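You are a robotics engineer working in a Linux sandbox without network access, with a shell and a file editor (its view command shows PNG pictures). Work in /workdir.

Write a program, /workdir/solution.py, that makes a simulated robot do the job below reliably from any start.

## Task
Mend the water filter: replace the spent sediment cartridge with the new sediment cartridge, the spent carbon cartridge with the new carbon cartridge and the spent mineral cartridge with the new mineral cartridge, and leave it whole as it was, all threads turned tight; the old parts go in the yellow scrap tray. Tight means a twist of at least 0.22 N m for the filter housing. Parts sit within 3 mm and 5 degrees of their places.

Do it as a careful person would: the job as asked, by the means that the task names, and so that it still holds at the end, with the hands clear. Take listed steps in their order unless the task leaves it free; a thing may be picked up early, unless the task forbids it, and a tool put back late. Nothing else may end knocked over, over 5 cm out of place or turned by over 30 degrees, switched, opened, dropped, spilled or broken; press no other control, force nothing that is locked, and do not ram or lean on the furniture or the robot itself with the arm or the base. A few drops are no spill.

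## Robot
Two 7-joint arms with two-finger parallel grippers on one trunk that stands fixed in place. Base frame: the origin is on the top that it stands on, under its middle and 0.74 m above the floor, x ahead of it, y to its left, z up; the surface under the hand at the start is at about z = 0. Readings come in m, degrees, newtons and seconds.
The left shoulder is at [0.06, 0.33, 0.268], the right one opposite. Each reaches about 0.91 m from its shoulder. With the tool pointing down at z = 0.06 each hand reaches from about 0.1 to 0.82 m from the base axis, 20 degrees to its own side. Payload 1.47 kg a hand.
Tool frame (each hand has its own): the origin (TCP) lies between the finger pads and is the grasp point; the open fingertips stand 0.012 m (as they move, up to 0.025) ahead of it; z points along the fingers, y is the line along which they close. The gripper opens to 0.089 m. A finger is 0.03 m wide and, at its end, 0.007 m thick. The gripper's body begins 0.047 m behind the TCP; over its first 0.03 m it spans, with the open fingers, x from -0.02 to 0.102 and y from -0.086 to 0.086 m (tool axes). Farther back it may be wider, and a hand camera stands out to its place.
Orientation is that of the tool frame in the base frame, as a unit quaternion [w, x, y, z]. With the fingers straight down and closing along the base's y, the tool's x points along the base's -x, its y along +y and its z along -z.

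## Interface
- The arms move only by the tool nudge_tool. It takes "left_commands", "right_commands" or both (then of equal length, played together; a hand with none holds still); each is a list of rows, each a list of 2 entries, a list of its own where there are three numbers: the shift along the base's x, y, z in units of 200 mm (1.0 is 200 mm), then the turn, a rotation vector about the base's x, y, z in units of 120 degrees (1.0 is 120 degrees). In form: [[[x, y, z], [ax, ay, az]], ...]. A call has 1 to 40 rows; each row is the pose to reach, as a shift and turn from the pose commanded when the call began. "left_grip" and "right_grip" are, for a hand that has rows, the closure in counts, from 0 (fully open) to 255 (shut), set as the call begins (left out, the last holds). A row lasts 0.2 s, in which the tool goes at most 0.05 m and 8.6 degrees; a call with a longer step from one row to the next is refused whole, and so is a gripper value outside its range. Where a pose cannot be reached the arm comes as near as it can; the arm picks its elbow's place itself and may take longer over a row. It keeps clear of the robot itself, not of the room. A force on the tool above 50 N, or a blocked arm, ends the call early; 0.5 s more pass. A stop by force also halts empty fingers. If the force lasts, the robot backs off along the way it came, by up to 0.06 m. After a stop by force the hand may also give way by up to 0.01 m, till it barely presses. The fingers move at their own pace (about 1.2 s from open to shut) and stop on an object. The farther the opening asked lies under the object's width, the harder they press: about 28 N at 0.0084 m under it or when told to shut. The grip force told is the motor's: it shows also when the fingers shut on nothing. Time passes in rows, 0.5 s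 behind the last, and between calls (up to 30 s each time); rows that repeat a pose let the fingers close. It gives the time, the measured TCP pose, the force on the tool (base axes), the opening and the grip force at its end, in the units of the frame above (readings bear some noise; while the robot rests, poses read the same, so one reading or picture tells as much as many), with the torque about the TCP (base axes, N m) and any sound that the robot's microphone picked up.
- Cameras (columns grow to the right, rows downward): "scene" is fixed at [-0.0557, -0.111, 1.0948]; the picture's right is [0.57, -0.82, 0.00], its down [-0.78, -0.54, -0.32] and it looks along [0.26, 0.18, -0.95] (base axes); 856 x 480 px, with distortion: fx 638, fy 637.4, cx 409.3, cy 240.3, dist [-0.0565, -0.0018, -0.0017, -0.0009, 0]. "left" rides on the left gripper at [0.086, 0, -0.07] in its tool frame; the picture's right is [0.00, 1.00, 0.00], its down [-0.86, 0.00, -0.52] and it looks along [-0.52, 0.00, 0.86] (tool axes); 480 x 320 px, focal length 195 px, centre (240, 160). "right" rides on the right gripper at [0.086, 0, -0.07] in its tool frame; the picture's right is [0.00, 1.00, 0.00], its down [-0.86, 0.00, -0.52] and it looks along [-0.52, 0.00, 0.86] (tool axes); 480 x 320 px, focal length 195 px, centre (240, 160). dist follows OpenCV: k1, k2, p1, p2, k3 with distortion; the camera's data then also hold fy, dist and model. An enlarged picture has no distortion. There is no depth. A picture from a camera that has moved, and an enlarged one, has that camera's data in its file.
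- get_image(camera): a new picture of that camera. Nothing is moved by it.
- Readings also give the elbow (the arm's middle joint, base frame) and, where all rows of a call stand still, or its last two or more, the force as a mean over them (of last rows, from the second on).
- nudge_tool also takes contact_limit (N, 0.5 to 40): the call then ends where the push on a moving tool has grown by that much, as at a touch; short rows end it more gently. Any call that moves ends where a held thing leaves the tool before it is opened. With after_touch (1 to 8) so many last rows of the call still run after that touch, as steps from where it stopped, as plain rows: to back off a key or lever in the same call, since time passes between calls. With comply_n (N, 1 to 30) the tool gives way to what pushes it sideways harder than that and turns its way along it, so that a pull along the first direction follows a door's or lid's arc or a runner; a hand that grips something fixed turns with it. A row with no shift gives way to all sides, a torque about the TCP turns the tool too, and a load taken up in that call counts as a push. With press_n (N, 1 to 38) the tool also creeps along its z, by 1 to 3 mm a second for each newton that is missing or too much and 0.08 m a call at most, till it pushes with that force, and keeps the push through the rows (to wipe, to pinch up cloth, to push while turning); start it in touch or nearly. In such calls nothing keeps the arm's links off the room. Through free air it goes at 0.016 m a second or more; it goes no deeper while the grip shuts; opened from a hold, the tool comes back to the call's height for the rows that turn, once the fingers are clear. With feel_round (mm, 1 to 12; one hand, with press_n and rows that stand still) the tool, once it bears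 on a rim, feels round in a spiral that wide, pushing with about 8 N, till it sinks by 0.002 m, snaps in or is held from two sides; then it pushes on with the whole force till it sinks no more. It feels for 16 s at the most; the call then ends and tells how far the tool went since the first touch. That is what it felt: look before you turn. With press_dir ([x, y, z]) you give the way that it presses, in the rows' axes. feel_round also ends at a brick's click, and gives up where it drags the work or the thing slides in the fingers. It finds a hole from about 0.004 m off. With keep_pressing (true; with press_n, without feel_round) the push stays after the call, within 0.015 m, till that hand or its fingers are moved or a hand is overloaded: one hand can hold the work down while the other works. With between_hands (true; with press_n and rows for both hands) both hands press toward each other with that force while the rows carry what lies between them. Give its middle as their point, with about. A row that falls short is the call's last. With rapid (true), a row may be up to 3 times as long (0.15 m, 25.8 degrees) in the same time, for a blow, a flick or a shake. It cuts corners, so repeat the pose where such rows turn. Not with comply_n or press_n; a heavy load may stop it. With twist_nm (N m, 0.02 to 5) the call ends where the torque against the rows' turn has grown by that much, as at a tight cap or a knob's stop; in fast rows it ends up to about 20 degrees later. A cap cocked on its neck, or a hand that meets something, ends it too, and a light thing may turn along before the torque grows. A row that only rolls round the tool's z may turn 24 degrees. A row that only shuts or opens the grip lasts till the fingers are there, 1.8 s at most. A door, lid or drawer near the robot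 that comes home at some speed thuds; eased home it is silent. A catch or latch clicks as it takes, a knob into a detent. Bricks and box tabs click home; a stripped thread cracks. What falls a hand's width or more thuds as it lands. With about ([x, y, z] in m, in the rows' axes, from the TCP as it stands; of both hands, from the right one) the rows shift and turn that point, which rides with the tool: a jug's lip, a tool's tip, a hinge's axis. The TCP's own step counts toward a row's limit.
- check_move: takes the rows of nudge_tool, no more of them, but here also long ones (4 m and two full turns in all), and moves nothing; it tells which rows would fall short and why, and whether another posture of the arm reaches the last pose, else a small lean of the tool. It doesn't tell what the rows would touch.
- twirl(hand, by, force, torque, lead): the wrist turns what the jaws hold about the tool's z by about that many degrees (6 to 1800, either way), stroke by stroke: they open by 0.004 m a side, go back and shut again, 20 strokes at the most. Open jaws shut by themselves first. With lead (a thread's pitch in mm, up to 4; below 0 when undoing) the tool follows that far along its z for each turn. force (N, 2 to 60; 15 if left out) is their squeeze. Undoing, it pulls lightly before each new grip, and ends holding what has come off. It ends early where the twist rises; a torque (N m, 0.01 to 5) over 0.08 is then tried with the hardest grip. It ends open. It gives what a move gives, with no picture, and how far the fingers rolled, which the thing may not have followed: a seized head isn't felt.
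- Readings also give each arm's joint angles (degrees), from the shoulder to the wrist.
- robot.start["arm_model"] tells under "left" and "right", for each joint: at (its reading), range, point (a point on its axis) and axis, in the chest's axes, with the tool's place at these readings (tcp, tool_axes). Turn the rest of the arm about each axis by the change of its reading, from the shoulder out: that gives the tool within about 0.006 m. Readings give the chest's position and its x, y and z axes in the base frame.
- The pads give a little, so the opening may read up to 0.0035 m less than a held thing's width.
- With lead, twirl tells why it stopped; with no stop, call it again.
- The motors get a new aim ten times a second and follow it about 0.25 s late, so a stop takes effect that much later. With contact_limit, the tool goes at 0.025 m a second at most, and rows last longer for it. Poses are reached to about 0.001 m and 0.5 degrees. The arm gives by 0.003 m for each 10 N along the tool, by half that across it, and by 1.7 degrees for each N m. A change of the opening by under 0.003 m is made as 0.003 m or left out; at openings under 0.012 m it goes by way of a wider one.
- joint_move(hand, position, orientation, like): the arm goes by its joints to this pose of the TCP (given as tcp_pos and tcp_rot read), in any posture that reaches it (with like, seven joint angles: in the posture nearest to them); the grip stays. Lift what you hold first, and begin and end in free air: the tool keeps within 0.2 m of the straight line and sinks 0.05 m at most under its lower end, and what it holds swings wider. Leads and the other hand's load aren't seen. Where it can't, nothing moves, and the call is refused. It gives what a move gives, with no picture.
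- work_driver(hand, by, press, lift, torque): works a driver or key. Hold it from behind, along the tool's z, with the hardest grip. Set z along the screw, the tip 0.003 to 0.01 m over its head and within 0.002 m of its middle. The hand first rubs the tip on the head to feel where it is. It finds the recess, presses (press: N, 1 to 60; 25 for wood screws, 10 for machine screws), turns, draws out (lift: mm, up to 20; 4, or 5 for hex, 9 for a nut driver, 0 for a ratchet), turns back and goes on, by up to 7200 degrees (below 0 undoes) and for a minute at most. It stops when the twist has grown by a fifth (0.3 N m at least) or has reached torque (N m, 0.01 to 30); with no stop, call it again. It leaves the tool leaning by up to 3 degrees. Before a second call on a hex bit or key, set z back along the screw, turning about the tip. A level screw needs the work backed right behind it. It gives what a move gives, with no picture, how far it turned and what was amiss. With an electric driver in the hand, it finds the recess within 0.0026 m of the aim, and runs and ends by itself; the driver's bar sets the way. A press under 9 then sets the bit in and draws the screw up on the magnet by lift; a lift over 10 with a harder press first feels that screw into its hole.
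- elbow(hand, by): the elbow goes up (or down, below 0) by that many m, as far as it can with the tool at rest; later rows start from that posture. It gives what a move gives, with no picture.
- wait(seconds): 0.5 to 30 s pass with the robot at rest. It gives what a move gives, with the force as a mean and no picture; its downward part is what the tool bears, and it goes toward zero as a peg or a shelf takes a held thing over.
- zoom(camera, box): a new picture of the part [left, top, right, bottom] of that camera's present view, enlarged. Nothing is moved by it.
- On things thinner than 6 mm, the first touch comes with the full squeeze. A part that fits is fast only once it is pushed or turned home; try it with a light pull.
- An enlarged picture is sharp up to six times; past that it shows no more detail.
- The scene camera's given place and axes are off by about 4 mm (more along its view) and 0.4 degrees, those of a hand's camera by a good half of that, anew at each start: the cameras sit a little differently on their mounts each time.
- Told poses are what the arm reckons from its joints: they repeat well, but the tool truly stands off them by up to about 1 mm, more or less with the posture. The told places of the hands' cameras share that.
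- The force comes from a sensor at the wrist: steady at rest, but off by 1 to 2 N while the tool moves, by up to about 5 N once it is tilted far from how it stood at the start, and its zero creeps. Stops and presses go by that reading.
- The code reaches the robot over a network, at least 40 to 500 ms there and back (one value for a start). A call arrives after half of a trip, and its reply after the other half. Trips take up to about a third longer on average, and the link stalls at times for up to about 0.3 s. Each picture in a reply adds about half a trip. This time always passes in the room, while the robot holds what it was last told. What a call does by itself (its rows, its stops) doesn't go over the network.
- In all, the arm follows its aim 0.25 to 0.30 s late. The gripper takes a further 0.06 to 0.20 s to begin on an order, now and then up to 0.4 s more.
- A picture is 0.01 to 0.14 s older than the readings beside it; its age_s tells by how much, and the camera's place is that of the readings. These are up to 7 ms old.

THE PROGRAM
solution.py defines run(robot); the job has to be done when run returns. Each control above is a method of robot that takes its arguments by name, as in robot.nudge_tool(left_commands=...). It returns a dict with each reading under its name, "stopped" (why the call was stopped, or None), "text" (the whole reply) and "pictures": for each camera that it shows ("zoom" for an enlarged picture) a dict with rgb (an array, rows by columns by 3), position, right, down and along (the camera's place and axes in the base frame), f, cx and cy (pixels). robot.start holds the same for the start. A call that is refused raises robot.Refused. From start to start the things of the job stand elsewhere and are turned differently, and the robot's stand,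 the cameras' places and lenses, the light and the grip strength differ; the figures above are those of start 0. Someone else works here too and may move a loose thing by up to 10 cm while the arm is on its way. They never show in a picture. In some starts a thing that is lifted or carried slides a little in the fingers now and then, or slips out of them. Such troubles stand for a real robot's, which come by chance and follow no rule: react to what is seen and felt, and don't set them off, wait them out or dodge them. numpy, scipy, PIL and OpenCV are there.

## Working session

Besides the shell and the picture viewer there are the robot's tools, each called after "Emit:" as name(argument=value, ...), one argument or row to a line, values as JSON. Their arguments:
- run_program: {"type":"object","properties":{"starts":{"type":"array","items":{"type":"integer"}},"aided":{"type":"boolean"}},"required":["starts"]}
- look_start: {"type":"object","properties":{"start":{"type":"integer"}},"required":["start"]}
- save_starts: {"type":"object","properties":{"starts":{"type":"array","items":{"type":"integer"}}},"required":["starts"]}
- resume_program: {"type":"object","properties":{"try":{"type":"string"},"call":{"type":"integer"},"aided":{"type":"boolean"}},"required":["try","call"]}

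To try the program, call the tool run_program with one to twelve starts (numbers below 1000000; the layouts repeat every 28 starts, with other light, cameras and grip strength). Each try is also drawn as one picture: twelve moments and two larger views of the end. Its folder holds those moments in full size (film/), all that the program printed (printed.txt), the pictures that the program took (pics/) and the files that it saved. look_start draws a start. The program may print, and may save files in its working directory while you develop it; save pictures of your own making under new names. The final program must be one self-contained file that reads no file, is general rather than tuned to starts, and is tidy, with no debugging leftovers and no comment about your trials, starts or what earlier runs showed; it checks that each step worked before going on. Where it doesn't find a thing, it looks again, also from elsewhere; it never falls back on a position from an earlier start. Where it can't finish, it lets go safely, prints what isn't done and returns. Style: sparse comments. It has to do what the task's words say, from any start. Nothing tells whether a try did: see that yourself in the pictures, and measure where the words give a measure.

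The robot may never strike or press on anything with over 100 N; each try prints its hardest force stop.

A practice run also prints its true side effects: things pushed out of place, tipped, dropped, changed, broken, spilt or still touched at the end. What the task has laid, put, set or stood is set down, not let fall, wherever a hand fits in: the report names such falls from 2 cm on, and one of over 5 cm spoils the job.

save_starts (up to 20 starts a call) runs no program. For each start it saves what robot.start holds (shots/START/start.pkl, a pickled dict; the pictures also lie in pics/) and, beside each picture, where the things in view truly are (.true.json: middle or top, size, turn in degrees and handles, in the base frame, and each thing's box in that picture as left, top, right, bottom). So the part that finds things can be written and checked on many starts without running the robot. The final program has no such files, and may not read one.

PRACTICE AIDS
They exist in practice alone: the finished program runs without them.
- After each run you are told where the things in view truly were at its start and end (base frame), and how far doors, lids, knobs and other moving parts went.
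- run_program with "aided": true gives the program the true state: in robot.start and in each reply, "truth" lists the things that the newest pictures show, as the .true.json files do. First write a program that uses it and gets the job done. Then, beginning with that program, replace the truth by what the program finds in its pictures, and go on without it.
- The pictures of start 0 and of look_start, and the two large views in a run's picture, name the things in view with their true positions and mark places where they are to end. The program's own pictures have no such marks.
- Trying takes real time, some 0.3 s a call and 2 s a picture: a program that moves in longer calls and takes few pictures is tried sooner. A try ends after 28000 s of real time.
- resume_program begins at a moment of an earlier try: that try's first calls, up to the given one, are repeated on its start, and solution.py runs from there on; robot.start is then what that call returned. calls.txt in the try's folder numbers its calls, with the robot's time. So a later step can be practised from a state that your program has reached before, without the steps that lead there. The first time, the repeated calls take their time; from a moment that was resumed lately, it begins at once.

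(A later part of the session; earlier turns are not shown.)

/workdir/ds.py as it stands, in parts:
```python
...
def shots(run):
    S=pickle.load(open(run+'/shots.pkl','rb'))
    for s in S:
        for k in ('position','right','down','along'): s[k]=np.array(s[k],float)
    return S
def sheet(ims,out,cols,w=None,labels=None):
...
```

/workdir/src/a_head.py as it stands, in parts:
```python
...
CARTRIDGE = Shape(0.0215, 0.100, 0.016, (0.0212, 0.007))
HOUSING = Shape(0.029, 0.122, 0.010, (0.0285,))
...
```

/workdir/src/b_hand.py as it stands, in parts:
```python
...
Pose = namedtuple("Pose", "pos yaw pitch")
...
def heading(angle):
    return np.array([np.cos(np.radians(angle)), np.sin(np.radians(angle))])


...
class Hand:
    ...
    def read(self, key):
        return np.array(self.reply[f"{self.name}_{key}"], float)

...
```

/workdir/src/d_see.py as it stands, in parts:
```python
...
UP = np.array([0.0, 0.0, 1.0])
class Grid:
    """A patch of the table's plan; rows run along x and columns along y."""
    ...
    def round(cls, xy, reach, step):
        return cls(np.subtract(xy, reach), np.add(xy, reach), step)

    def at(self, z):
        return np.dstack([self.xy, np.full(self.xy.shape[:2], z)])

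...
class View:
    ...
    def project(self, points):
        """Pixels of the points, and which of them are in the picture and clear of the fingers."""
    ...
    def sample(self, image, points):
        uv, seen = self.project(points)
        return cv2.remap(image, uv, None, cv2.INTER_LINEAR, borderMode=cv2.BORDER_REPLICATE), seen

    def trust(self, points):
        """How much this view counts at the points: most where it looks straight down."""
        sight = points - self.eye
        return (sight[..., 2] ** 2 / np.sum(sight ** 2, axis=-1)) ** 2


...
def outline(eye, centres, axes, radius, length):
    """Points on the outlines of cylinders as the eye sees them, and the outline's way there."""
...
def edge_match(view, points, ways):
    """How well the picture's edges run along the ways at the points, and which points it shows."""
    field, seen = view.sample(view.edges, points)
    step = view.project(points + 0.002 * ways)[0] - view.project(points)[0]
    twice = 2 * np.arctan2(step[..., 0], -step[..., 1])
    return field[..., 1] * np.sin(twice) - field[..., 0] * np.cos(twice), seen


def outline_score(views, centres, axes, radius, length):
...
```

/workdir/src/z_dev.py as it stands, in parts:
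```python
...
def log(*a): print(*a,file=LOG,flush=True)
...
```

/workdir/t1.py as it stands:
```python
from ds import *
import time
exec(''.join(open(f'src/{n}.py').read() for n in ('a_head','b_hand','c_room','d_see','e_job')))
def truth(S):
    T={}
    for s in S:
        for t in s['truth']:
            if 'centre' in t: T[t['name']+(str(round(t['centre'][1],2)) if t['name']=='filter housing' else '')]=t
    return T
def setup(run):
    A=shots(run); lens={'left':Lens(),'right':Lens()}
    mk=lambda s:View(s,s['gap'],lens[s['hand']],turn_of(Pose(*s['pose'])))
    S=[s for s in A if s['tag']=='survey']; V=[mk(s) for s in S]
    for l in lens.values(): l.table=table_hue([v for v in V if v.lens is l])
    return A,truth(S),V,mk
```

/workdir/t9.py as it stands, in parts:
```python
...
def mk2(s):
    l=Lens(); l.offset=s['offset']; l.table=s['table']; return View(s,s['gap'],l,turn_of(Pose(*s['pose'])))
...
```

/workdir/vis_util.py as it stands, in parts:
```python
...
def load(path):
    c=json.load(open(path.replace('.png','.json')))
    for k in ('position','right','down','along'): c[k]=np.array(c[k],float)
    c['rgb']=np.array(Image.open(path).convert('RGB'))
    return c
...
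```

```bash
cd /workdir && grep -n "^[A-Z]" runs/020_start111/log.txt | grep -v "^[0-9]*:\(FIT_TOP\|CALIB\|FEEL\)" | sed -n '44,100p' | cut -c1-210
```

```text
221:LOOKS_FREE (right,(table,[ 0.16 -0.04],0.0000,0.0120)) -> True 0.0s
225:SET_DOWN (right,<carbon housing [ 0.321  -0.2187] 0.036 None>,([ 0.16  -0.04   0.112],-109.0256,0.0000),(table,[ 0.16 -0.04],0.0000,0.0120)) -> True 0.0s
230:SPOT (right,<carbon housing [ 0.1616 -0.0398] 0.000 None>) -> None 0.0s
231:RELEASE (right,<carbon housing [ 0.1616 -0.0398] 0.000 None>,(table,[ 0.16 -0.04],0.0000,0.0120)) -> None 0.0s
232:PLAN (<spent carbon cartridge [ 0.321  -0.2187] 0.030 None>,((tray,[ 0.1589 -0.5053],0.0040,0.0000),(tray,[ 0.218  -0.5703],0.0040,0.0000),(tray,[ 0.2245 -0.5126],0.0040,0.0000),(tray,[ 0.2836 -0.5776],0.00
239:SPOT (right,<spent carbon cartridge [ 0.3207 -0.219 ] 0.030 None>) -> None 0.0s
245:TOP_HEIGHT (([ 0.3207 -0.219   0.114 ],-141.9020,0.0000),(0.0215,0.1000,0.0160,(0.0212,0.0070))) -> 0.0171 0.0s
249:FIND_TRAY (Grid) -> (0.5082,[ 0.2172 -0.5443],-5.8054) 0.1s
250:LOOKS_FREE (right,(tray,[ 0.2836 -0.5776],0.0040,0.0000)) -> True 0.1s
255:SET_DOWN (right,<spent carbon cartridge [ 0.3207 -0.219 ] 0.030 None>,([ 0.2836 -0.5776  0.088 ],-227.9128,0.0000),(tray,[ 0.2836 -0.5776],0.0040,0.0000)) -> True 0.0s
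260:SPOT (right,<spent carbon cartridge [ 0.2835 -0.576 ] 0.004 None>) -> None 0.0s
261:RELEASE (right,<spent carbon cartridge [ 0.2835 -0.576 ] 0.004 None>,(tray,[ 0.2836 -0.5776],0.0040,0.0000)) -> None 0.0s
262:PLAN (<new carbon cartridge [ 0.286 -0.014] 0.000 None>,((seat,[ 0.321  -0.2187],0.0300,0.0000))) -> (right,([ 0.286 -0.014  0.084],-125.5720,0.0000),(0.0000,0.0840)) 0.2s
269:SPOT (right,<new carbon cartridge [ 0.2866 -0.0157] 0.000 None>) -> None 0.0s
275:TOP_HEIGHT (([ 0.2866 -0.0157  0.084 ],-125.5720,0.0000),(0.0215,0.1000,0.0160,(0.0212,0.0070))) -> 0.0170 0.0s
278:LOOKS_FREE (right,(seat,[ 0.321  -0.2187],0.0300,0.0000)) -> True 0.0s
282:SET_DOWN (right,<new carbon cartridge [ 0.2866 -0.0157] 0.000 None>,([ 0.321  -0.2187  0.114 ],-141.9020,0.0000),(seat,[ 0.321  -0.2187],0.0300,0.0000)) -> True 0.0s
287:SPOT (right,<new carbon cartridge [ 0.3213 -0.2189] 0.030 None>) -> None 0.0s
288:RELEASE (right,<new carbon cartridge [ 0.3213 -0.2189] 0.030 None>,(seat,[ 0.321  -0.2187],0.0300,0.0000)) -> None 0.0s
289:PLAN (<carbon housing [ 0.1616 -0.0398] 0.000 None>,((seat,[ 0.321  -0.2187],0.0360,0.0000))) -> (right,([ 0.1616 -0.0398  0.112 ],-109.2882,0.0000),(0.0000,0.1120)) 0.2s
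296:SPOT (right,<carbon housing [ 0.1616 -0.0395] 0.000 None>) -> None 0.0s
302:TOP_HEIGHT (([ 0.1616 -0.0395  0.112 ],-109.2882,0.0000),(0.0290,0.1220,0.0100,(0.0285))) -> 0.0111 0.0s
305:LOOKS_FREE (right,(seat,[ 0.321  -0.2187],0.0360,0.0000)) -> True 0.0s
310:SET_DOWN (right,<carbon housing [ 0.1616 -0.0395] 0.000 None>,([ 0.321  -0.2187  0.148 ],-141.9020,0.0000),(seat,[ 0.321  -0.2187],0.0360,0.0000)) -> True 0.0s
315:SPOT (right,<carbon housing [ 0.3205 -0.2188] 0.036 None>) -> None 0.0s
316:RELEASE (right,<carbon housing [ 0.3205 -0.2188] 0.036 None>,(seat,[ 0.321  -0.2187],0.0360,0.0000)) -> None 0.0s
322:SPOT (right,<carbon housing [ 0.3213 -0.2187] 0.036 None>) -> None 0.0s
342:SPOT (right,<carbon housing [ 0.3218 -0.2192] 0.030 None>) -> None 0.0s
343:SCREW (<carbon housing [ 0.3218 -0.2192] 0.030 None>,[ 0.321  -0.2187]) -> None 0.1s
344:PLAN (<mineral housing [ 0.322 -0.318] 0.030 None>,()) -> None 0.0s
345:PLAN (<mineral housing [ 0.322 -0.318] 0.030 None>,((table,[ 0.46 -0.48],0.0000,0.0106),(table,[ 0.44 -0.54],0.0000,0.0126),(table,[ 0.5  -0.54],0.0000,0.0142),(table,[ 0.46 -0.42],0.0000,0.0148))) -> (righ
351:SPOT (right,<mineral housing [ 0.3205 -0.3189] 0.030 None>) -> None 0.0s
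366:UNSCREW (right,<mineral housing [ 0.3205 -0.3189] 0.036 None>) -> None 0.1s
369:TOP_HEIGHT (([ 0.3205 -0.3189  0.15  ],-52.5545,0.0000),(0.0290,0.1220,0.0100,(0.0285))) -> 0.0122 0.0s
373:LOOKS_FREE (right,(table,[ 0.46 -0.48],0.0000,0.0106)) -> True 0.0s
377:SET_DOWN (right,<mineral housing [ 0.3205 -0.3189] 0.036 None>,([ 0.46  -0.48   0.112],-200.5560,0.0000),(table,[ 0.46 -0.48],0.0000,0.0106)) -> True 0.0s
382:SPOT (right,<mineral housing [ 0.4606 -0.4792] 0.000 None>) -> None 0.0s
383:RELEASE (right,<mineral housing [ 0.4606 -0.4792] 0.000 None>,(table,[ 0.46 -0.48],0.0000,0.0106)) -> None 0.0s
384:PLAN (<spent mineral cartridge [ 0.3205 -0.3189] 0.030 None>,((tray,[ 0.2142 -0.5731],0.0040,0.0000),(tray,[ 0.2201 -0.5154],0.0040,0.0000),(tray,[ 0.2858 -0.5221],0.0040,0.0000))) -> (right,([ 0.3205 -0.31
391:SPOT (right,<spent mineral cartridge [ 0.3207 -0.3192] 0.030 None>) -> None 0.0s
397:TOP_HEIGHT (([ 0.3207 -0.3192  0.114 ],-117.5545,0.0000),(0.0215,0.1000,0.0160,(0.0212,0.0070))) -> 0.0171 0.0s
401:FIND_TRAY (Grid) -> (0.3535,[ 0.2201 -0.5416],-6.9923) 0.1s
402:LOOKS_FREE (right,(tray,[ 0.2142 -0.5731],0.0040,0.0000)) -> True 0.1s
408:TOP_HEIGHT (([ 0.2142 -0.5732  0.2134],-207.6556,0.0274),(0.0215,0.1000,0.0160,(0.0212,0.0070))) -> -0.0217 0.0s
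409:SET_DOWN (right,<spent mineral cartridge [ 0.3207 -0.3192] 0.030 None>,([ 0.2142 -0.5731  0.088 ],-207.6077,0.0000),(tray,[ 0.2142 -0.5731],0.0040,0.0000)) -> False 0.0s
413:FIND_TRAY (Grid) -> (0.4025,[ 0.2195 -0.5495],-5.0041) 0.1s
414:LOOKS_FREE (right,(tray,[ 0.2236 -0.5128],0.0040,0.0000)) -> True 0.1s
420:TOP_HEIGHT (([ 0.2237 -0.5129  0.1232],-198.0584,-0.0180),(0.0215,0.1000,0.0160,(0.0212,0.0070))) -> -0.0168 0.0s
421:SET_DOWN (right,<spent mineral cartridge [ 0.3207 -0.3192] 0.030 None>,([ 0.2236 -0.5128  0.088 ],-198.1628,0.0000),(tray,[ 0.2236 -0.5128],0.0040,0.0000)) -> True 0.0s
426:SPOT (right,<spent mineral cartridge [ 0.2236 -0.5128] 0.004 None>) raised Lost(<<run_path>.Part object at 0x7effa25bb890>)
427:RELEASE (right,<spent mineral cartridge [ 0.2236 -0.5128] 0.004 None>,(tray,[ 0.2236 -0.5128],0.0040,0.0000)) raised Lost(<<run_path>.Part object at 0x7effa25bb890>)
437:FIND_TRAY (Grid) -> (0.5244,[ 0.2145 -0.543 ],-6.5852) 0.1s
438:CANDIDATES ((View,View,View),Grid,<spent mineral cartridge [ 0.2236 -0.5128] 0.004 None>) -> ((0.8805,[ 0.2008 -0.5186],0.0070,[-0.9899  0.1401 -0.0225]),(0.6369,[ 0.3184 -0.3961],0.0173,[ 0.9968  0.0027 -0
439:SEARCH (<spent mineral cartridge [ 0.2008 -0.5186] 0.007 [-0.99  0.14 -0.02]>,(View,View,View)) -> None 3.7s
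440:RECOVER (<spent mineral cartridge [ 0.2008 -0.5186] 0.007 [-0.99  0.14 -0.02]>) -> None 3.8s
441:PLAN (<new mineral cartridge [0.294 0.076] 0.000 None>,((seat,[ 0.3205 -0.3189],0.0300,0.0000))) -> (right,([0.294 0.076 0.084],-59.9572,0.0000),(0.0000,0.0840)) 0.2s
447:SPOT (right,<new mineral cartridge [0.2956 0.074 ] 0.000 None>) -> None 0.0s
```

```bash
cd /workdir && sed -n '392,426p' runs/020_start111/log.txt | cut -c1-260; cat > t21.py <<'E'
from t9 import *
import sys
S=shots('runs/'+sys.argv[1]); ix=[int(a) for a in sys.argv[2:]]
sheet([S[i]['rgb'] for i in ix],'pics/a.png',3,420,ix)
E
grep -n "shot" runs/020_start111/log.txt | sed -n '48,60p'
```

```text
  525.9 r n=4 p=[0.3209, -0.3192, 0.1696] F=[-0.4, -0.2, -0.5] Tz=0.01 g=0.0644 el=-0.3431 q=[  4 -40  -2 161  -1  59 -59]   
  528.9 r n=4 p=[0.321, -0.3191, 0.1137] F=[-0.2, -0.1, -0.3] Tz=0.01 g=0.0644 el=-0.341 q=[  4 -33  -2 167  -2  46 -59] {'contact_limit': 5.0}  
FEEL_DOWN (([ 0.3207 -0.3192  0.114 ],-117.5545,0.0000),5.0000) -> 0.0000 0.0s
  531.0 r n=1 p=[0.3209, -0.3191, 0.1137] F=[-0.5, -0.1, -0.2] Tz=0.01 g=0.0425 el=-0.341 q=[  4 -33  -2 167  -2  46 -59] {'right_grip': 255}  
  shot 50 step/carry
TOP_HEIGHT (([ 0.3207 -0.3192  0.114 ],-117.5545,0.0000),(0.0215,0.1000,0.0160,(0.0212,0.0070))) -> 0.0171 0.0s
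  533.7 r n=9 p=[0.3205, -0.3191, 0.2838] F=[-0.1, 0.0, -2.5] Tz=0.01 g=0.041 el=-0.342 q=[  4 -44  -1 144  -1  80 -59]   
  535.9 r n=0 p=[0.2144, -0.5737, 0.2834] F=[-0.2, 0.1, -2.4] Tz=0.01 g=0.041 el=-0.2159 q=[-56 -38  -2 141  -1  77 -29]   
  shot 51 step/carry/looks_free
FIND_TRAY (Grid) -> (0.3535,[ 0.2201 -0.5416],-6.9923) 0.1s
LOOKS_FREE (right,(tray,[ 0.2142 -0.5731],0.0040,0.0000)) -> True 0.1s
  537.5 r n=3 p=[0.2142, -0.5731, 0.2535] F=[-0.3, 0.0, -2.3] Tz=0.01 g=0.041 el=-0.218 q=[-55 -38  -2 146  -1  72 -29]   
  540.2 r n=7 p=[0.2141, -0.5735, 0.214] F=[0.0, 0.0, -2.2] Tz=0.01 g=0.041 el=-0.2239 q=[-55 -36  -2 151  -2  65 -28] {'contact_limit': 4.0} stopped in row 3 (right hand): the force on the tool changed by as much as was asked; the commanded pose now lies on t
  541.3 r n=6 p=[0.2142, -0.5732, 0.2134] F=[-0.3, -0.3, -2.4] Tz=0.01 g=0.041 el=-0.2241 q=[-55 -36  -2 151  -2  65 -28] {'contact_limit': 4.0} stopped in row 1 (right hand): the force on the tool changed by as much as was asked; the commanded pose now lies o
FEEL_DOWN (([ 0.2142 -0.5731  0.08  ],-207.6077,0.0000),4.0000) -> 0.1334 0.0s
  shot 52 carry/set_down/bears
TOP_HEIGHT (([ 0.2142 -0.5732  0.2134],-207.6556,0.0274),(0.0215,0.1000,0.0160,(0.0212,0.0070))) -> -0.0217 0.0s
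SET_DOWN (right,<spent mineral cartridge [ 0.3207 -0.3192] 0.030 None>,([ 0.2142 -0.5731  0.088 ],-207.6077,0.0000),(tray,[ 0.2142 -0.5731],0.0040,0.0000)) -> False 0.0s
  543.2 r n=5 p=[0.2149, -0.5733, 0.2836] F=[-0.1, 0.0, -2.4] Tz=0.01 g=0.041 el=-0.219 q=[-54 -38  -3 141  -2  77 -28]   
  544.3 r n=0 p=[0.224, -0.5128, 0.2836] F=[-0.2, -0.4, -2.6] Tz=0.01 g=0.041 el=-0.1949 q=[-48 -48   0 146   0  82 -30]   
  shot 53 step/carry/looks_free
FIND_TRAY (Grid) -> (0.4025,[ 0.2195 -0.5495],-5.0041) 0.1s
LOOKS_FREE (right,(tray,[ 0.2236 -0.5128],0.0040,0.0000)) -> True 0.1s
  546.0 r n=3 p=[0.2235, -0.5132, 0.2538] F=[0.0, -0.2, -2.1] Tz=0.01 g=0.041 el=-0.1951 q=[-48 -48   0 151   0  77 -30]   
  552.2 r n=7 p=[0.2233, -0.513, 0.1232] F=[0.1, -0.2, -2.3] Tz=0.01 g=0.041 el=-0.2249 q=[-47 -39  -1 169  -1  50 -30] {'contact_limit': 4.0} stopped in row 6 (right hand): the force on the tool changed by as much as was asked; the commanded pose now lies on 
  553.3 r n=4 p=[0.2237, -0.5129, 0.1232] F=[-0.2, -0.3, -1.6] Tz=0.01 g=0.041 el=-0.2249 q=[-47 -39  -1 169  -1  50 -30] {'contact_limit': 4.0} stopped in row 2 (right hand): the force on the tool changed by as much as was asked; the commanded pose now lies o
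FEEL_DOWN (([ 0.2236 -0.5128  0.08  ],-198.1628,0.0000),4.0000) -> 0.0432 0.0s
  shot 54 carry/set_down/bears
TOP_HEIGHT (([ 0.2237 -0.5129  0.1232],-198.0584,-0.0180),(0.0215,0.1000,0.0160,(0.0212,0.0070))) -> -0.0168 0.0s
SET_DOWN (right,<spent mineral cartridge [ 0.3207 -0.3192] 0.030 None>,([ 0.2236 -0.5128  0.088 ],-198.1628,0.0000),(tray,[ 0.2236 -0.5128],0.0040,0.0000)) -> True 0.0s
  555.1 r n=1 p=[0.2237, -0.513, 0.1231] F=[0.0, -0.3, -0.7] Tz=0.0 g=0.0644 el=-0.226 q=[-47 -39  -1 169  -1  50 -30] {'right_grip': 69}  
  556.6 r n=4 p=[0.2237, -0.5125, 0.1816] F=[-0.2, -0.1, -0.5] Tz=0.0 g=0.0644 el=-0.2051 q=[-47 -46  -1 162  -1  64 -29]   
  shot 55 release/spot
FIT_TOP ([ 0.2236 -0.5128],0.1040,(0.0215,0.1000,0.0160,(0.0212,0.0070))) -> (0.2284,[ 0.2206 -0.5157]) 0.0s
SPOT (right,<spent mineral cartridge [ 0.2236 -0.5128] 0.004 None>) raised Lost(<<run_path>.Part object at 0x7effa25bb890>)
372:  shot 47 step/carry/looks_free
380:  shot 48 release/spot
389:  shot 49 carry/reach_round/spot
396:  shot 50 step/carry
400:  shot 51 step/carry/looks_free
407:  shot 52 carry/set_down/bears
412:  shot 53 step/carry/looks_free
419:  shot 54 carry/set_down/bears
424:  shot 55 release/spot
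432:  shot 56 recover/views_over
434:  shot 57 recover/views_over
436:  shot 58 recover/views_over
445:  shot 59 carry/reach_round/spot
```

```bash
cd /workdir && python3 t21.py 020_start111 50 51 52 53 54 55
```

```text
(no output)
```

View /workdir/pics/a.png

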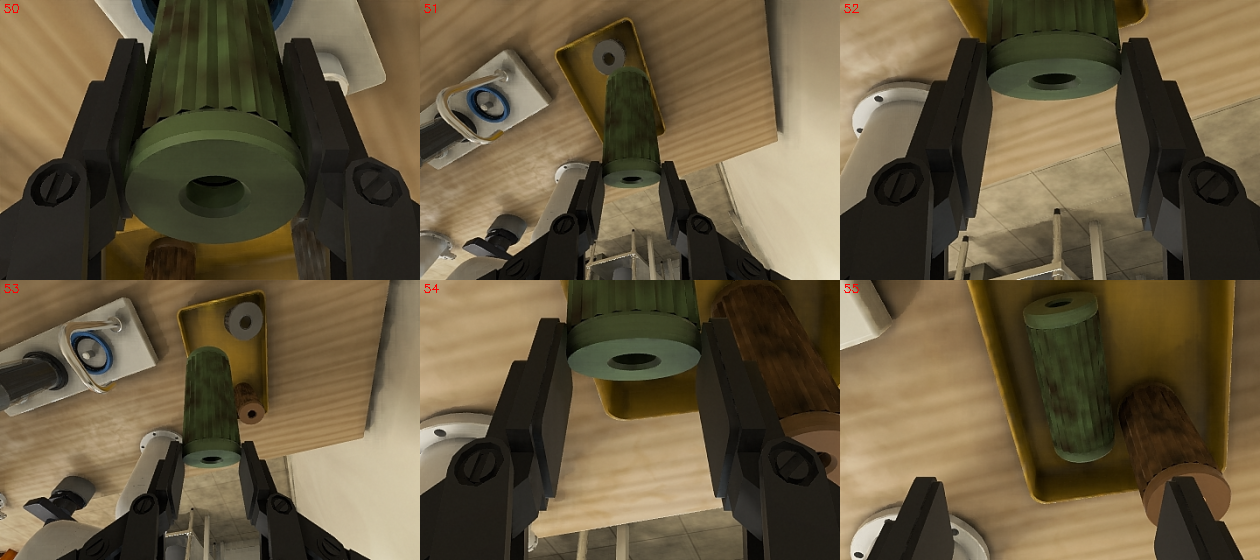

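```bash
cd /workdir && grep -H "raised Lost" runs/020*/log.txt runs/017*/log.txt | grep "SPOT" | cut -c1-140; echo; for s in 0 6 19 16; do echo == $s; grep -n "above\|force on the tool is\|50 N\|blocked" runs/019_start$s/log.txt | cut -c1-330 | sed 's/ Tz=[-0-9.]*//' | head -4; done
```

```text
runs/020_start111/log.txt:SPOT (right,<spent mineral cartridge [ 0.2236 -0.5128] 0.004 None>) raised Lost(<<run_path>.Part object at 0x7effa

== 0
161:  288.9 r n=0 p=[0.3368, -0.543, 0.3229] F=[-0.2, -0.3, -0.3] g=0.0889 el=-0.2249 q=[-64 -31  20 129  12  77  46]  stopped (right hand): the force on the tool passed its limit at 50 N (the readings are from after the stop); the commanded pose is now the measured one stops so far: 1, the hardest at 50 N | stopped (rig
162:  290.8 r n=0 p=[0.3632, -0.5441, 0.3043] F=[0.4, 0.0, -0.3] g=0.0889 el=-0.2641 q=[-51 -25  12 128   7  72  30]  stopped (right hand): the force on the tool passed its limit at 50 N (the readings are from after the stop); the commanded pose is now the measured one stops so far: 2, the hardest at 50 N | stopped (righ
163:  292.8 r n=0 p=[0.4576, -0.5616, 0.2497] F=[0.1, 0.2, -0.1] g=0.0889 el=-0.3499 q=[-32  -2   2 116   0  66   0]   stops so far: 2, the hardest at 50 N
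164:  294.2 r n=2 p=[0.4573, -0.5619, 0.2501] F=[0.0, 0.1, -0.1] g=0.0889 el=-0.3499 q=[-31  -3   1 116   0  66 -22] {'right_grip': 0}  stops so far: 2, the hardest at 50 N
== 6
162:  236.8 r n=0 p=[0.2624, -0.5464, 0.3015] F=[0.0, 0.3, 0.5] g=0.0888 el=-0.186 q=[-65 -41  14 139   9  77  35]  stopped (right hand): the force on the tool passed its limit at 50 N (the readings are from after the stop); the commanded pose is now the measured one stops so far: 1, the hardest at 50 N | stopped (right
164:  239.2 r n=0 p=[0.2706, -0.5518, 0.2974] F=[-0.3, -0.3, 0.9] g=0.0888 el=-0.184 q=[-62 -42  12 142   8  72  31]  stopped (right hand): the force on the tool passed its limit at 50 N (the readings are from after the stop); the commanded pose is now the measured one stops so far: 3, the hardest at 64 N | stopped (right
165:  240.3 r n=0 p=[0.2752, -0.5512, 0.2977] F=[0.0, -0.5, 0.6] g=0.0888 el=-0.188 q=[-61 -42  12 142   8  71  29]  stopped (right hand): the force on the tool passed its limit at 50 N (the readings are from after the stop); the commanded pose is now the measured one stops so far: 4, the hardest at 64 N | stopped (right 
166:  241.5 r n=0 p=[0.2838, -0.5529, 0.2979] F=[-0.2, -0.3, 1.0] g=0.0888 el=-0.1919 q=[-60 -41  12 142   8  70  28]  stopped (right hand): the force on the tool passed its limit at 50 N (the readings are from after the stop); the commanded pose is now the measured one stops so far: 5, the hardest at 64 N | stopped (righ
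== 19
== 16
```

```bash
cd /workdir && cat > t22.py <<'E'
from t9 import *
import sys
def cases(pat='runs/019_start*'):
    for run in sorted(glob.glob(pat)):
        try: C=pickle.load(open(run+'/cases.pkl','rb'))
        except Exception: continue
        S=shots(run)
        for k,c in enumerate(C): yield run,k,c,S
if __name__=='__main__':
  ims=[];lab=[]
  for run,k,c,S in cases(sys.argv[1]):
    t=c['truth']; n=c['parts'][c['part']]['name']
    print(run[9:],k,n[:12],t and (t['centre'],t['tilt']),len(c['shots']),end=' | ')
    if t and t['tilt']>20 and t['tilt']<160:
        V=[mk2(S[i]) for i in c['shots']]; cen=np.array(t['centre'])
        g=Grid.round(cen[:2],0.15,0.0012)
        v=max(V,key=lambda v:v.project(g.at(cen[2]))[1].mean()+v.project(cen[None])[1].mean())
        ims.append(v.sample(v.rgb,g.at(cen[2]))[0][::-1,::-1].copy()); lab.append(f'{run[14:]}/{k} {n[:9]} {t["tilt"]}')
  sheet(ims,'pics/a.png',6,None,lab)
E
python3 t22.py 'runs/019_start*'
```

```text
start0 0 sediment hou ([0.367, 0.266, 0.034], 85) 3 | start0 1 spent sedime ([0.493, -0.223, 0.02], 90) 3 | start0 2 spent sedime ([0.29, -0.536, 0.05], 180) 3 | start0 3 spent sedime ([0.275, -0.536, 0.05], 180) 3 | start0 4 spent sedime ([0.275, -0.536, 0.05], 180) 3 | start0 5 spent sedime ([0.339, -0.546, 0.02], 90) 3 | start0 6 spent sedime ([0.321, -0.552, 0.05], 0) 3 | start0 7 spent sedime ([0.321, -0.552, 0.05], 0) 3 | start0 8 new sediment ([0.274, 0.272, 0.05], 0) 3 | start0 9 sediment hou ([0.16, 0.0, 0.061], 0) 3 | start0 10 sediment hou ([0.126, -0.081, 0.029], 90) 3 | start1 0 sediment hou ([0.347, 0.229, 0.029], 90) 3 | start1 1 new sediment ([0.24, 0.338, 0.05], 0) 3 | start16 0 sediment hou ([0.186, -0.032, 0.029], 90) 3 | start16 1 spent sedime ([0.305, -0.497, 0.054], 0) 3 | start16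 2 new sediment ([0.394, 0.159, 0.02], 90) 3 | start16 3 new sediment ([0.415, 0.11, 0.05], 0) 3 | start19 0 sediment hou ([0.316, 0.29, 0.029], 90) 3 | start19 1 spent sedime ([0.488, 0.0, 0.02], 90) 3 | start19 2 spent sedime None 3 | start19 3 spent sedime None 3 | start19 4 spent sedime None 8 | start19 5 new sediment None 3 | start19 6 new sediment None 3 | start19 7 new sediment None 8 | start2 0 sediment hou ([0.408, 0.054, 0.029], 90) 3 | start2 1 spent sedime ([0.232, -0.319, 0.02], 90) 3 | start4 0 sediment hou ([0.478, 0.237, 0.029], 90) 3 | start4 1 spent sedime ([0.448, -0.118, 0.02], 90) 3 | start6 0 sediment hou ([0.243, 0.291, 0.029], 90) 3 | start6 1 spent sedime ([0.278, -0.27, 0.047], 52) 3 | start6 2 spent sedime ([0.294, -0.538, 0.02], 90) 3 | start6 3 spent sedime ([0.294, -0.538, 0.02], 90) 3 | start7 0 sediment hou ([0.113, -0.115, 0.029], 90) 3 | start7 1 spent sedime ([0.268, -0.252, 0.08], 0) 3 | start7 2 new sediment ([0.218, -0.183, 0.02], 90) 3 | 
```

View /workdir/pics/a.png

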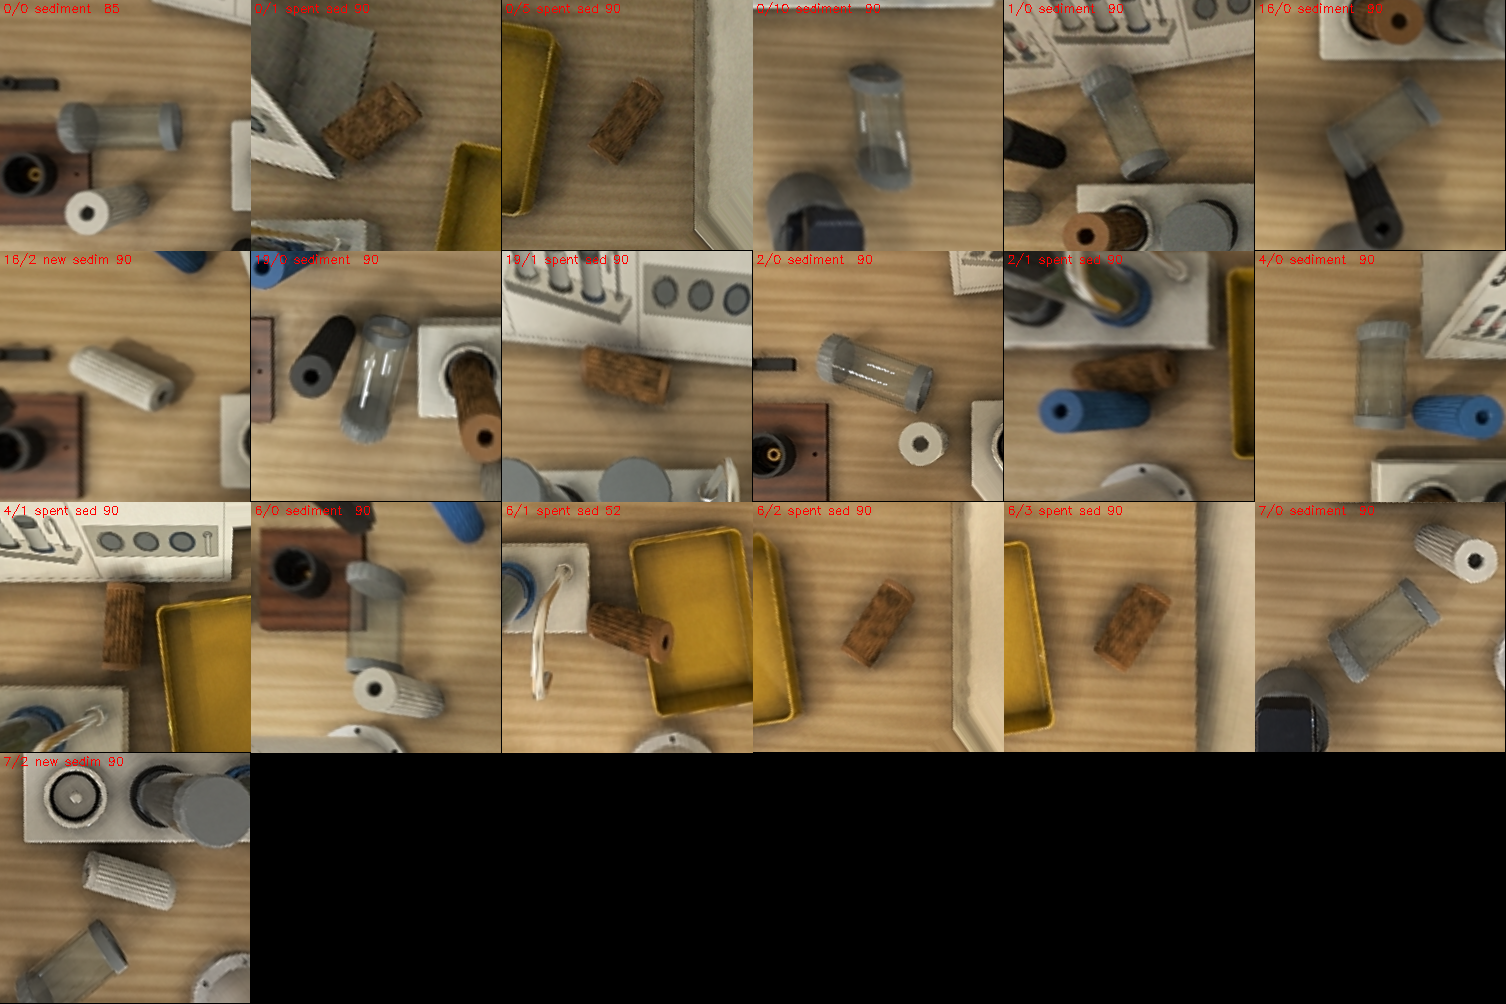

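```bash
cd /workdir && cat > t23.py <<'E'
from t9 import *
ims=[]
for st in ('020_start101','020_start106','020_start109'):
    S=[s for s in shots('runs/'+st) if s['tag'].startswith('survey')][:8]; V=[mk2(s) for s in S]
    g=Grid((-0.2,-1.0),(1.0,0.8),0.004); tot=0;w=0
    for v in V:
        im,seen=v.sample(v.rgb,g.at(0.0)); t=(seen*v.trust(g.at(0.0))**3)[...,None]; tot=tot+t*im; w=w+t
    im=(tot/(w+1e-9)).astype(np.uint8)
    for x in np.arange(-0.2,1,0.1): im[int(round((x+0.2)/0.004)),::4]=(255,0,0) if abs(x)>1e-6 else (0,0,255)
    for y in np.arange(-1,0.8,0.1): im[::4,int(round((y+1)/0.004))]=(255,0,0) if abs(y)>1e-6 else (0,0,255)
    ims.append(im[::-1,::-1])
sheet(ims,'pics/a.png',2,680)
E
python3 t23.py
```

```text
(no output)
```

View /workdir/pics/a.png

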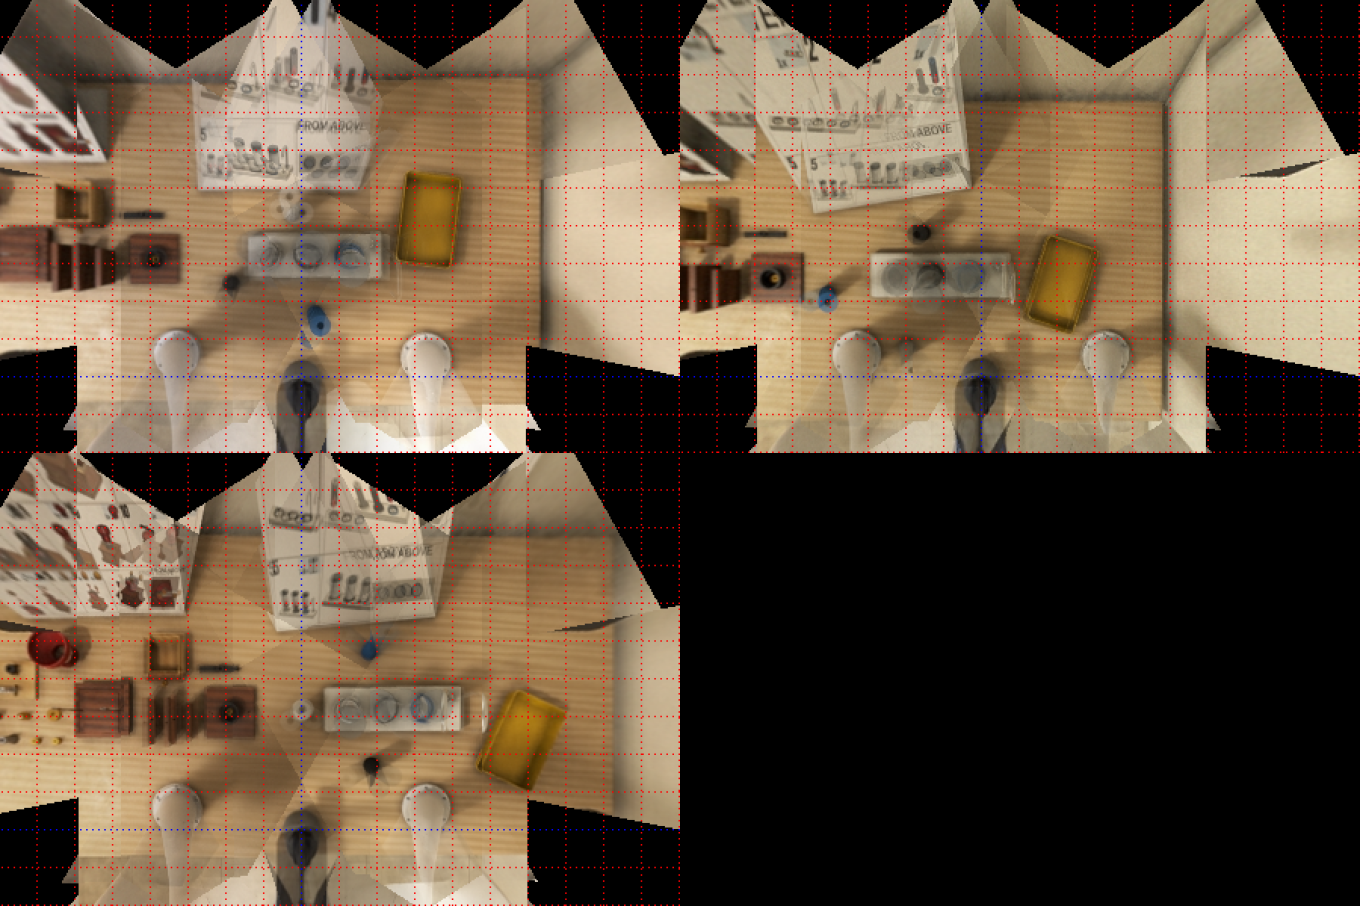

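```bash
cd /workdir && cat > t24.py <<'E'
from t9 import *
import sys
def held_parts(p, holds, shape):
    lean=np.radians(p.pitch-holds[:,:1]); ahead=np.append(heading(p.yaw),0.0)
    axes=np.sin(lean)*ahead+np.cos(lean)*UP; out=np.cos(lean)*ahead-np.sin(lean)*UP
    return p.pos-(holds[:,1:2]-shape.height/2)*axes-holds[:,2:]*out, axes
def fit_held(view,p,shape,hold,pen=1.0):
    best=np.array(hold,float)
    for pitches,rises,offsets in ((np.arange(-36,37,3.0),np.arange(-0.006,0.042,0.002),np.arange(-0.016,0.017,0.002)),
                                  (np.arange(-3,3.1,0.5),np.arange(-0.003,0.0031,0.0005),np.arange(-0.003,0.0031,0.0005))):
        holds=best+np.array(list(product(pitches,rises,offsets)))
        sc=outline_score([view],*held_parts(p,holds,shape),shape.radius,shape.height)
        sc0=sc-pen*np.linalg.norm((holds-hold)*[0.002,2,4],axis=1)
        best=holds[sc0.argmax()]
    return sc[sc0.argmax()],best
if __name__=='__main__':
  R={0:[],1:[]}; ims=[];lab=[]
  for run in sorted(glob.glob('runs/020_start1*')):
    S=shots(run); L=open(run+'/log.txt').read().split('\n')
    for i,s in enumerate(S):
        if not s['tag'].endswith('looks_free'): continue
        sh=HOUSING if s['gap']>0.05 else CARTRIDGE; p=Pose(*s['pose']); v=mk2(s); hold=np.array([p.pitch,sh.height-sh.depth,0])
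        t=time.time(); sc,b=fit_held(v,p,sh,hold); d=(b-hold)*[1,1e3,1e3]; R[sh is HOUSING].append([sc,*d])
        if abs(d[0])>4 or abs(d[1])>4 or abs(d[2])>4:
            print(run[-3:],i,sh.height,round(sc,2),d.round(1))
            c,a=held_parts(p,b[None],sh); pts=outline(v.eye,c,a,sh.radius,sh.height)[0][0]; im=v.rgb.copy()
            for u,ok in zip(*v.project(pts)): cv2.circle(im,tuple(int(x+.5) for x in u),1,(255,0,0) if ok else (0,0,255),-1)
            ims.append(im[40:300,120:360]); lab.append(f'{run[-3:]} {i} {d.round()}')
  for k in R: A=np.array(R[k]); print(len(A),np.median(A,0).round(2),A.std(0).round(2),A[:,0].min())
  print(time.time()-t)
  if ims: sheet(ims[:15],'pics/a.png',5,None,lab)
E
python3 t24.py
```

```text
101 12 0.122 0.49 [ 6.   3.5 -4. ]
101 30 0.122 0.47 [ 7.  5. -3.]
101 34 0.1 0.54 [7.  6.  7.5]
101 46 0.122 0.51 [ 1.  3. -5.]
101 50 0.1 0.52 [ 6.  -4.   8.5]
101 51 0.1 0.51 [5.5 8.5 5.5]
102 12 0.122 0.51 [ 5.5  0.5 -1. ]
102 30 0.122 0.51 [ 5.  2. -3.]
103 12 0.122 0.5 [ 0.5  4.5 -5.5]
103 16 0.1 0.36 [ 1.  5. -5.]
103 28 0.122 0.53 [ 4.5  0.5 -3. ]
103 46 0.122 0.53 [ 6.   1.  -2.5]
103 50 0.1 0.53 [-2.  4. -9.]
104 12 0.122 0.52 [-1.   0.5 -6. ]
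104 16 0.1 0.58 [-1.   2.5 -5.5]
104 34 0.1 0.49 [ 3.   9.5 -1.5]
104 46 0.122 0.59 [ 5.5  0.5 -1. ]
104 50 0.1 0.46 [ 9.  19.   3.5]
105 12 0.122 0.47 [ 2.  18.  -2.5]
105 28 0.122 0.54 [ 5.5 -2.  -1. ]
105 46 0.122 0.52 [ 6.  -1.  -1.5]
105 50 0.1 0.5 [5.  5.  2.5]
106 24 0.1 0.51 [-0.5  5.5 -6.5]
106 40 0.1 0.55 [-2.   4.5 -7.5]
106 52 0.122 0.59 [-0.5  3.  -6.5]
106 56 0.1 0.55 [-3.5  6.  -9. ]
107 12 0.122 0.58 [-2.  -7.5  0.5]
107 18 0.1 0.57 [-3.   2.  -6.5]
107 30 0.122 0.56 [-3.  -6.5 -2. ]
107 46 0.122 0.58 [-1.5 -6.   0.5]
107 50 0.1 0.46 [15.  24.5 11. ]
108 12 0.122 0.49 [-0.5  1.5 -5. ]
108 30 0.122 0.51 [-1.5 -2.  -4.5]
108 34 0.1 0.58 [ 3.5 -2.5  4.5]
108 46 0.122 0.48 [-3.5 -1.  -7.5]
108 50 0.1 0.44 [ 9.5 14.   7. ]
108 51 0.1 0.45 [ 8. 15.  4.]
109 12 0.122 0.56 [ -4.    2.  -12.5]
109 29 0.122 0.54 [ 4.   3.  -5.5]
109 45 0.122 0.51 [ 0.5  1.5 -4.5]
110 12 0.122 0.56 [-1.5 15.5 -7. ]
110 16 0.1 0.53 [ 3.   9.  -2.5]
110 34 0.1 0.55 [-2.   6.5 -8. ]
110 50 0.1 0.47 [ 3.  9. -3.]
111 12 0.122 0.55 [ 6.5 15.  -2.5]
111 19 0.1 0.54 [ 5.  -3.   3.5]
111 51 0.1 0.48 [-20.   32.5   5. ]
111 53 0.1 0.38 [-10.  37.   2.]
38 [ 0.52  1.5   3.5  -1.  ] [0.05 5.52 8.92 4.97] 0.36209721519942617
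33 [ 0.52  3.    1.5  -3.  ] [0.04 3.28 5.37 2.52] 0.46231073592693617
0.1137230396270752
```

View /workdir/pics/a.png

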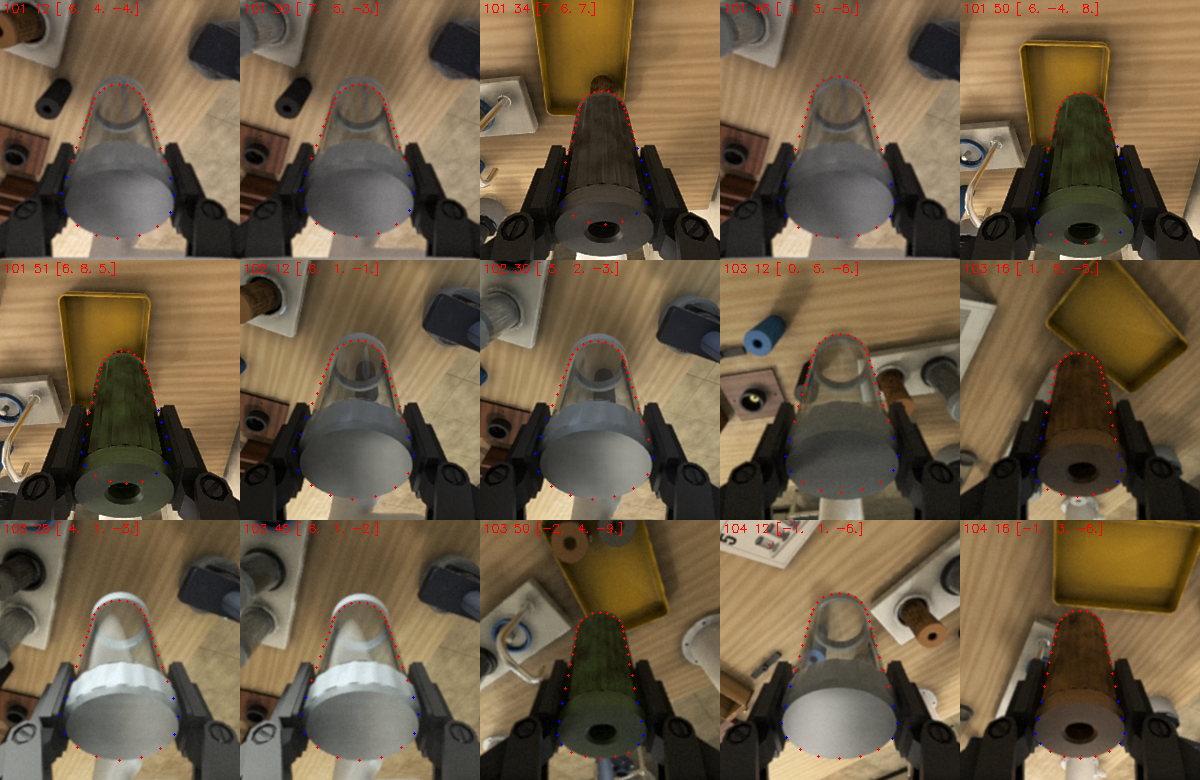

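```bash
cd /workdir && cat > t25.py <<'E'
from t9 import *
H=np.arange(-0.01,0.135,0.001)
for sh in (CARTRIDGE,HOUSING):
  for r in (sh.radius-0.002,sh.radius):
    acc=[]
    for run in sorted(glob.glob('runs/020_start10[1-9]')):
        for s in shots(run):
            if not s['tag'].endswith('looks_free') or (s['gap']>0.05)!=(sh is HOUSING): continue
            p=Pose(*s['pose']); v=mk2(s); foot=p.pos-UP*(sh.height-sh.depth)
            arc=np.array([[*heading(p.yaw+180+a),0] for a in np.arange(-60,61,10)])
            acc.append(edge_match(v,foot+H[:,None,None]*UP+r*arc,np.cross(UP,arc))[0].mean(1))
    m=np.mean(acc,0); print(sh.height,r,[(round(H[i]*1e3),round(m[i],2)) for i in range(1,len(H)-1) if m[i]>=max(m[i-1],m[i+1]) and m[i]>0.1])
E
python3 t25.py | sed 's/np.float[0-9]*//g'; grep -n "shot.*study" runs/019_start{0,1,2,7,16}/log.txt | head -20
```

```text
0.1 0.019499999999999997 [(0, (0.78)), (65, (0.1)), (92, (0.42)), (100, (0.47)), (105, (0.15)), (107, (0.16)), (114, (0.14)), (120, (0.11)), (128, (0.14))]
0.1 0.0215 [(6, (0.78)), (42, (0.19)), (59, (0.16)), (81, (0.12)), (94, (0.44)), (102, (0.43)), (109, (0.15)), (116, (0.2)), (121, (0.1)), (129, (0.13))]
0.122 0.027000000000000003 [(4, (0.69)), (58, (0.16)), (63, (0.15)), (90, (0.24)), (95, (0.26)), (107, (0.43)), (127, (0.38))]
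0.122 0.029 [(12, (0.68)), (62, (0.16)), (92, (0.21)), (98, (0.2)), (110, (0.43)), (124, (0.13)), (130, (0.26))]
runs/019_start0/log.txt:74:  shot 15 search/study
runs/019_start0/log.txt:75:  shot 16 search/study
runs/019_start0/log.txt:78:  shot 17 search/study
runs/019_start0/log.txt:79:  shot 18 search/study
runs/019_start0/log.txt:123:  shot 26 search/study
runs/019_start0/log.txt:124:  shot 27 search/study
runs/019_start0/log.txt:127:  shot 28 search/study
runs/019_start0/log.txt:128:  shot 29 search/study
runs/019_start0/log.txt:165:  shot 33 search/study
runs/019_start0/log.txt:166:  shot 34 search/study
runs/019_start0/log.txt:211:  shot 41 search/study
runs/019_start0/log.txt:212:  shot 42 search/study
runs/019_start0/log.txt:250:  shot 47 search/study
runs/019_start0/log.txt:251:  shot 48 search/study
runs/019_start0/log.txt:463:  shot 76 search/study
runs/019_start0/log.txt:464:  shot 77 search/study
runs/019_start0/log.txt:476:  shot 78 search/study
runs/019_start0/log.txt:477:  shot 79 search/study
runs/019_start1/log.txt:74:  shot 15 search/study
runs/019_start1/log.txt:75:  shot 16 search/study
```

```bash
cd /workdir && cat > t26.py <<'E'
from t9 import *
ims=[];lab=[]
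for run in sorted(glob.glob('runs/019_start*')):
    S=shots(run); ix=[i for i,s in enumerate(S) if s['tag'].endswith('study') and s['f']>250][:2]
    for i in ix: ims.append(S[i]['rgb']); lab.append(f'{run[14:]} {i}')
sheet(ims,'pics/a.png',4,380,lab)
E
python3 t26.py; grep -h "END_TINT\|^STUDY" runs/019_start{0,1,2,4,6,7,16,19}/log.txt | grep -B2 "STUDY.*hous" | grep -v "^--" | sed 's/END_TINT.*->/ET/' | cut -c1-110 | paste - - -
```

```text
ET -0.3767 0.0s	ET -0.1481 0.0s	STUDY (<sediment housing [0.367  0.2643] 0.003 [-0.02  1.    0.09]>) -> True 0.1s
ET -0.2470 0.0s	ET -0.4171 0.0s	STUDY (<sediment housing [ 0.1236 -0.0831] 0.000 [-0.99 -0.1   0.1 ]>) -> True 0.2s
ET -0.3218 0.0s	ET -0.3466 0.0s	STUDY (<sediment housing [0.35   0.2308] 0.000 [-0.9  -0.42 -0.14]>) -> True 0.1s
ET -0.3459 0.0s	ET -0.1679 0.0s	STUDY (<sediment housing [0.4071 0.0513] 0.000 [0.34 0.94 0.08]>) -> True 0.1s
ET -0.3857 0.0s	ET -0.1846 0.0s	STUDY (<sediment housing [0.4744 0.2391] 0.000 [ 1.   -0.04  0.05]>) -> True 0.1s
ET -0.2578 0.0s	ET -0.2294 0.0s	STUDY (<sediment housing [0.2454 0.2914] 0.001 [ 1.   -0.02 -0.  ]>) -> True 0.1s
ET -0.3390 0.0s	ET -0.2940 0.0s	STUDY (<sediment housing [ 0.1122 -0.1169] 0.001 [-0.6  0.8 -0. ]>) -> True 0.1s
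ET -0.3999 0.0s	ET -0.3162 0.0s	STUDY (<sediment housing [ 0.1897 -0.0362] 0.000 [-0.55  0.83  0.05]>) -> True 0.1s
ET -0.3823 0.0s	ET -0.3786 0.0s	STUDY (<sediment housing [0.3173 0.2883] 0.000 [-0.97  0.25  0.07]>) -> True 0.1s
```

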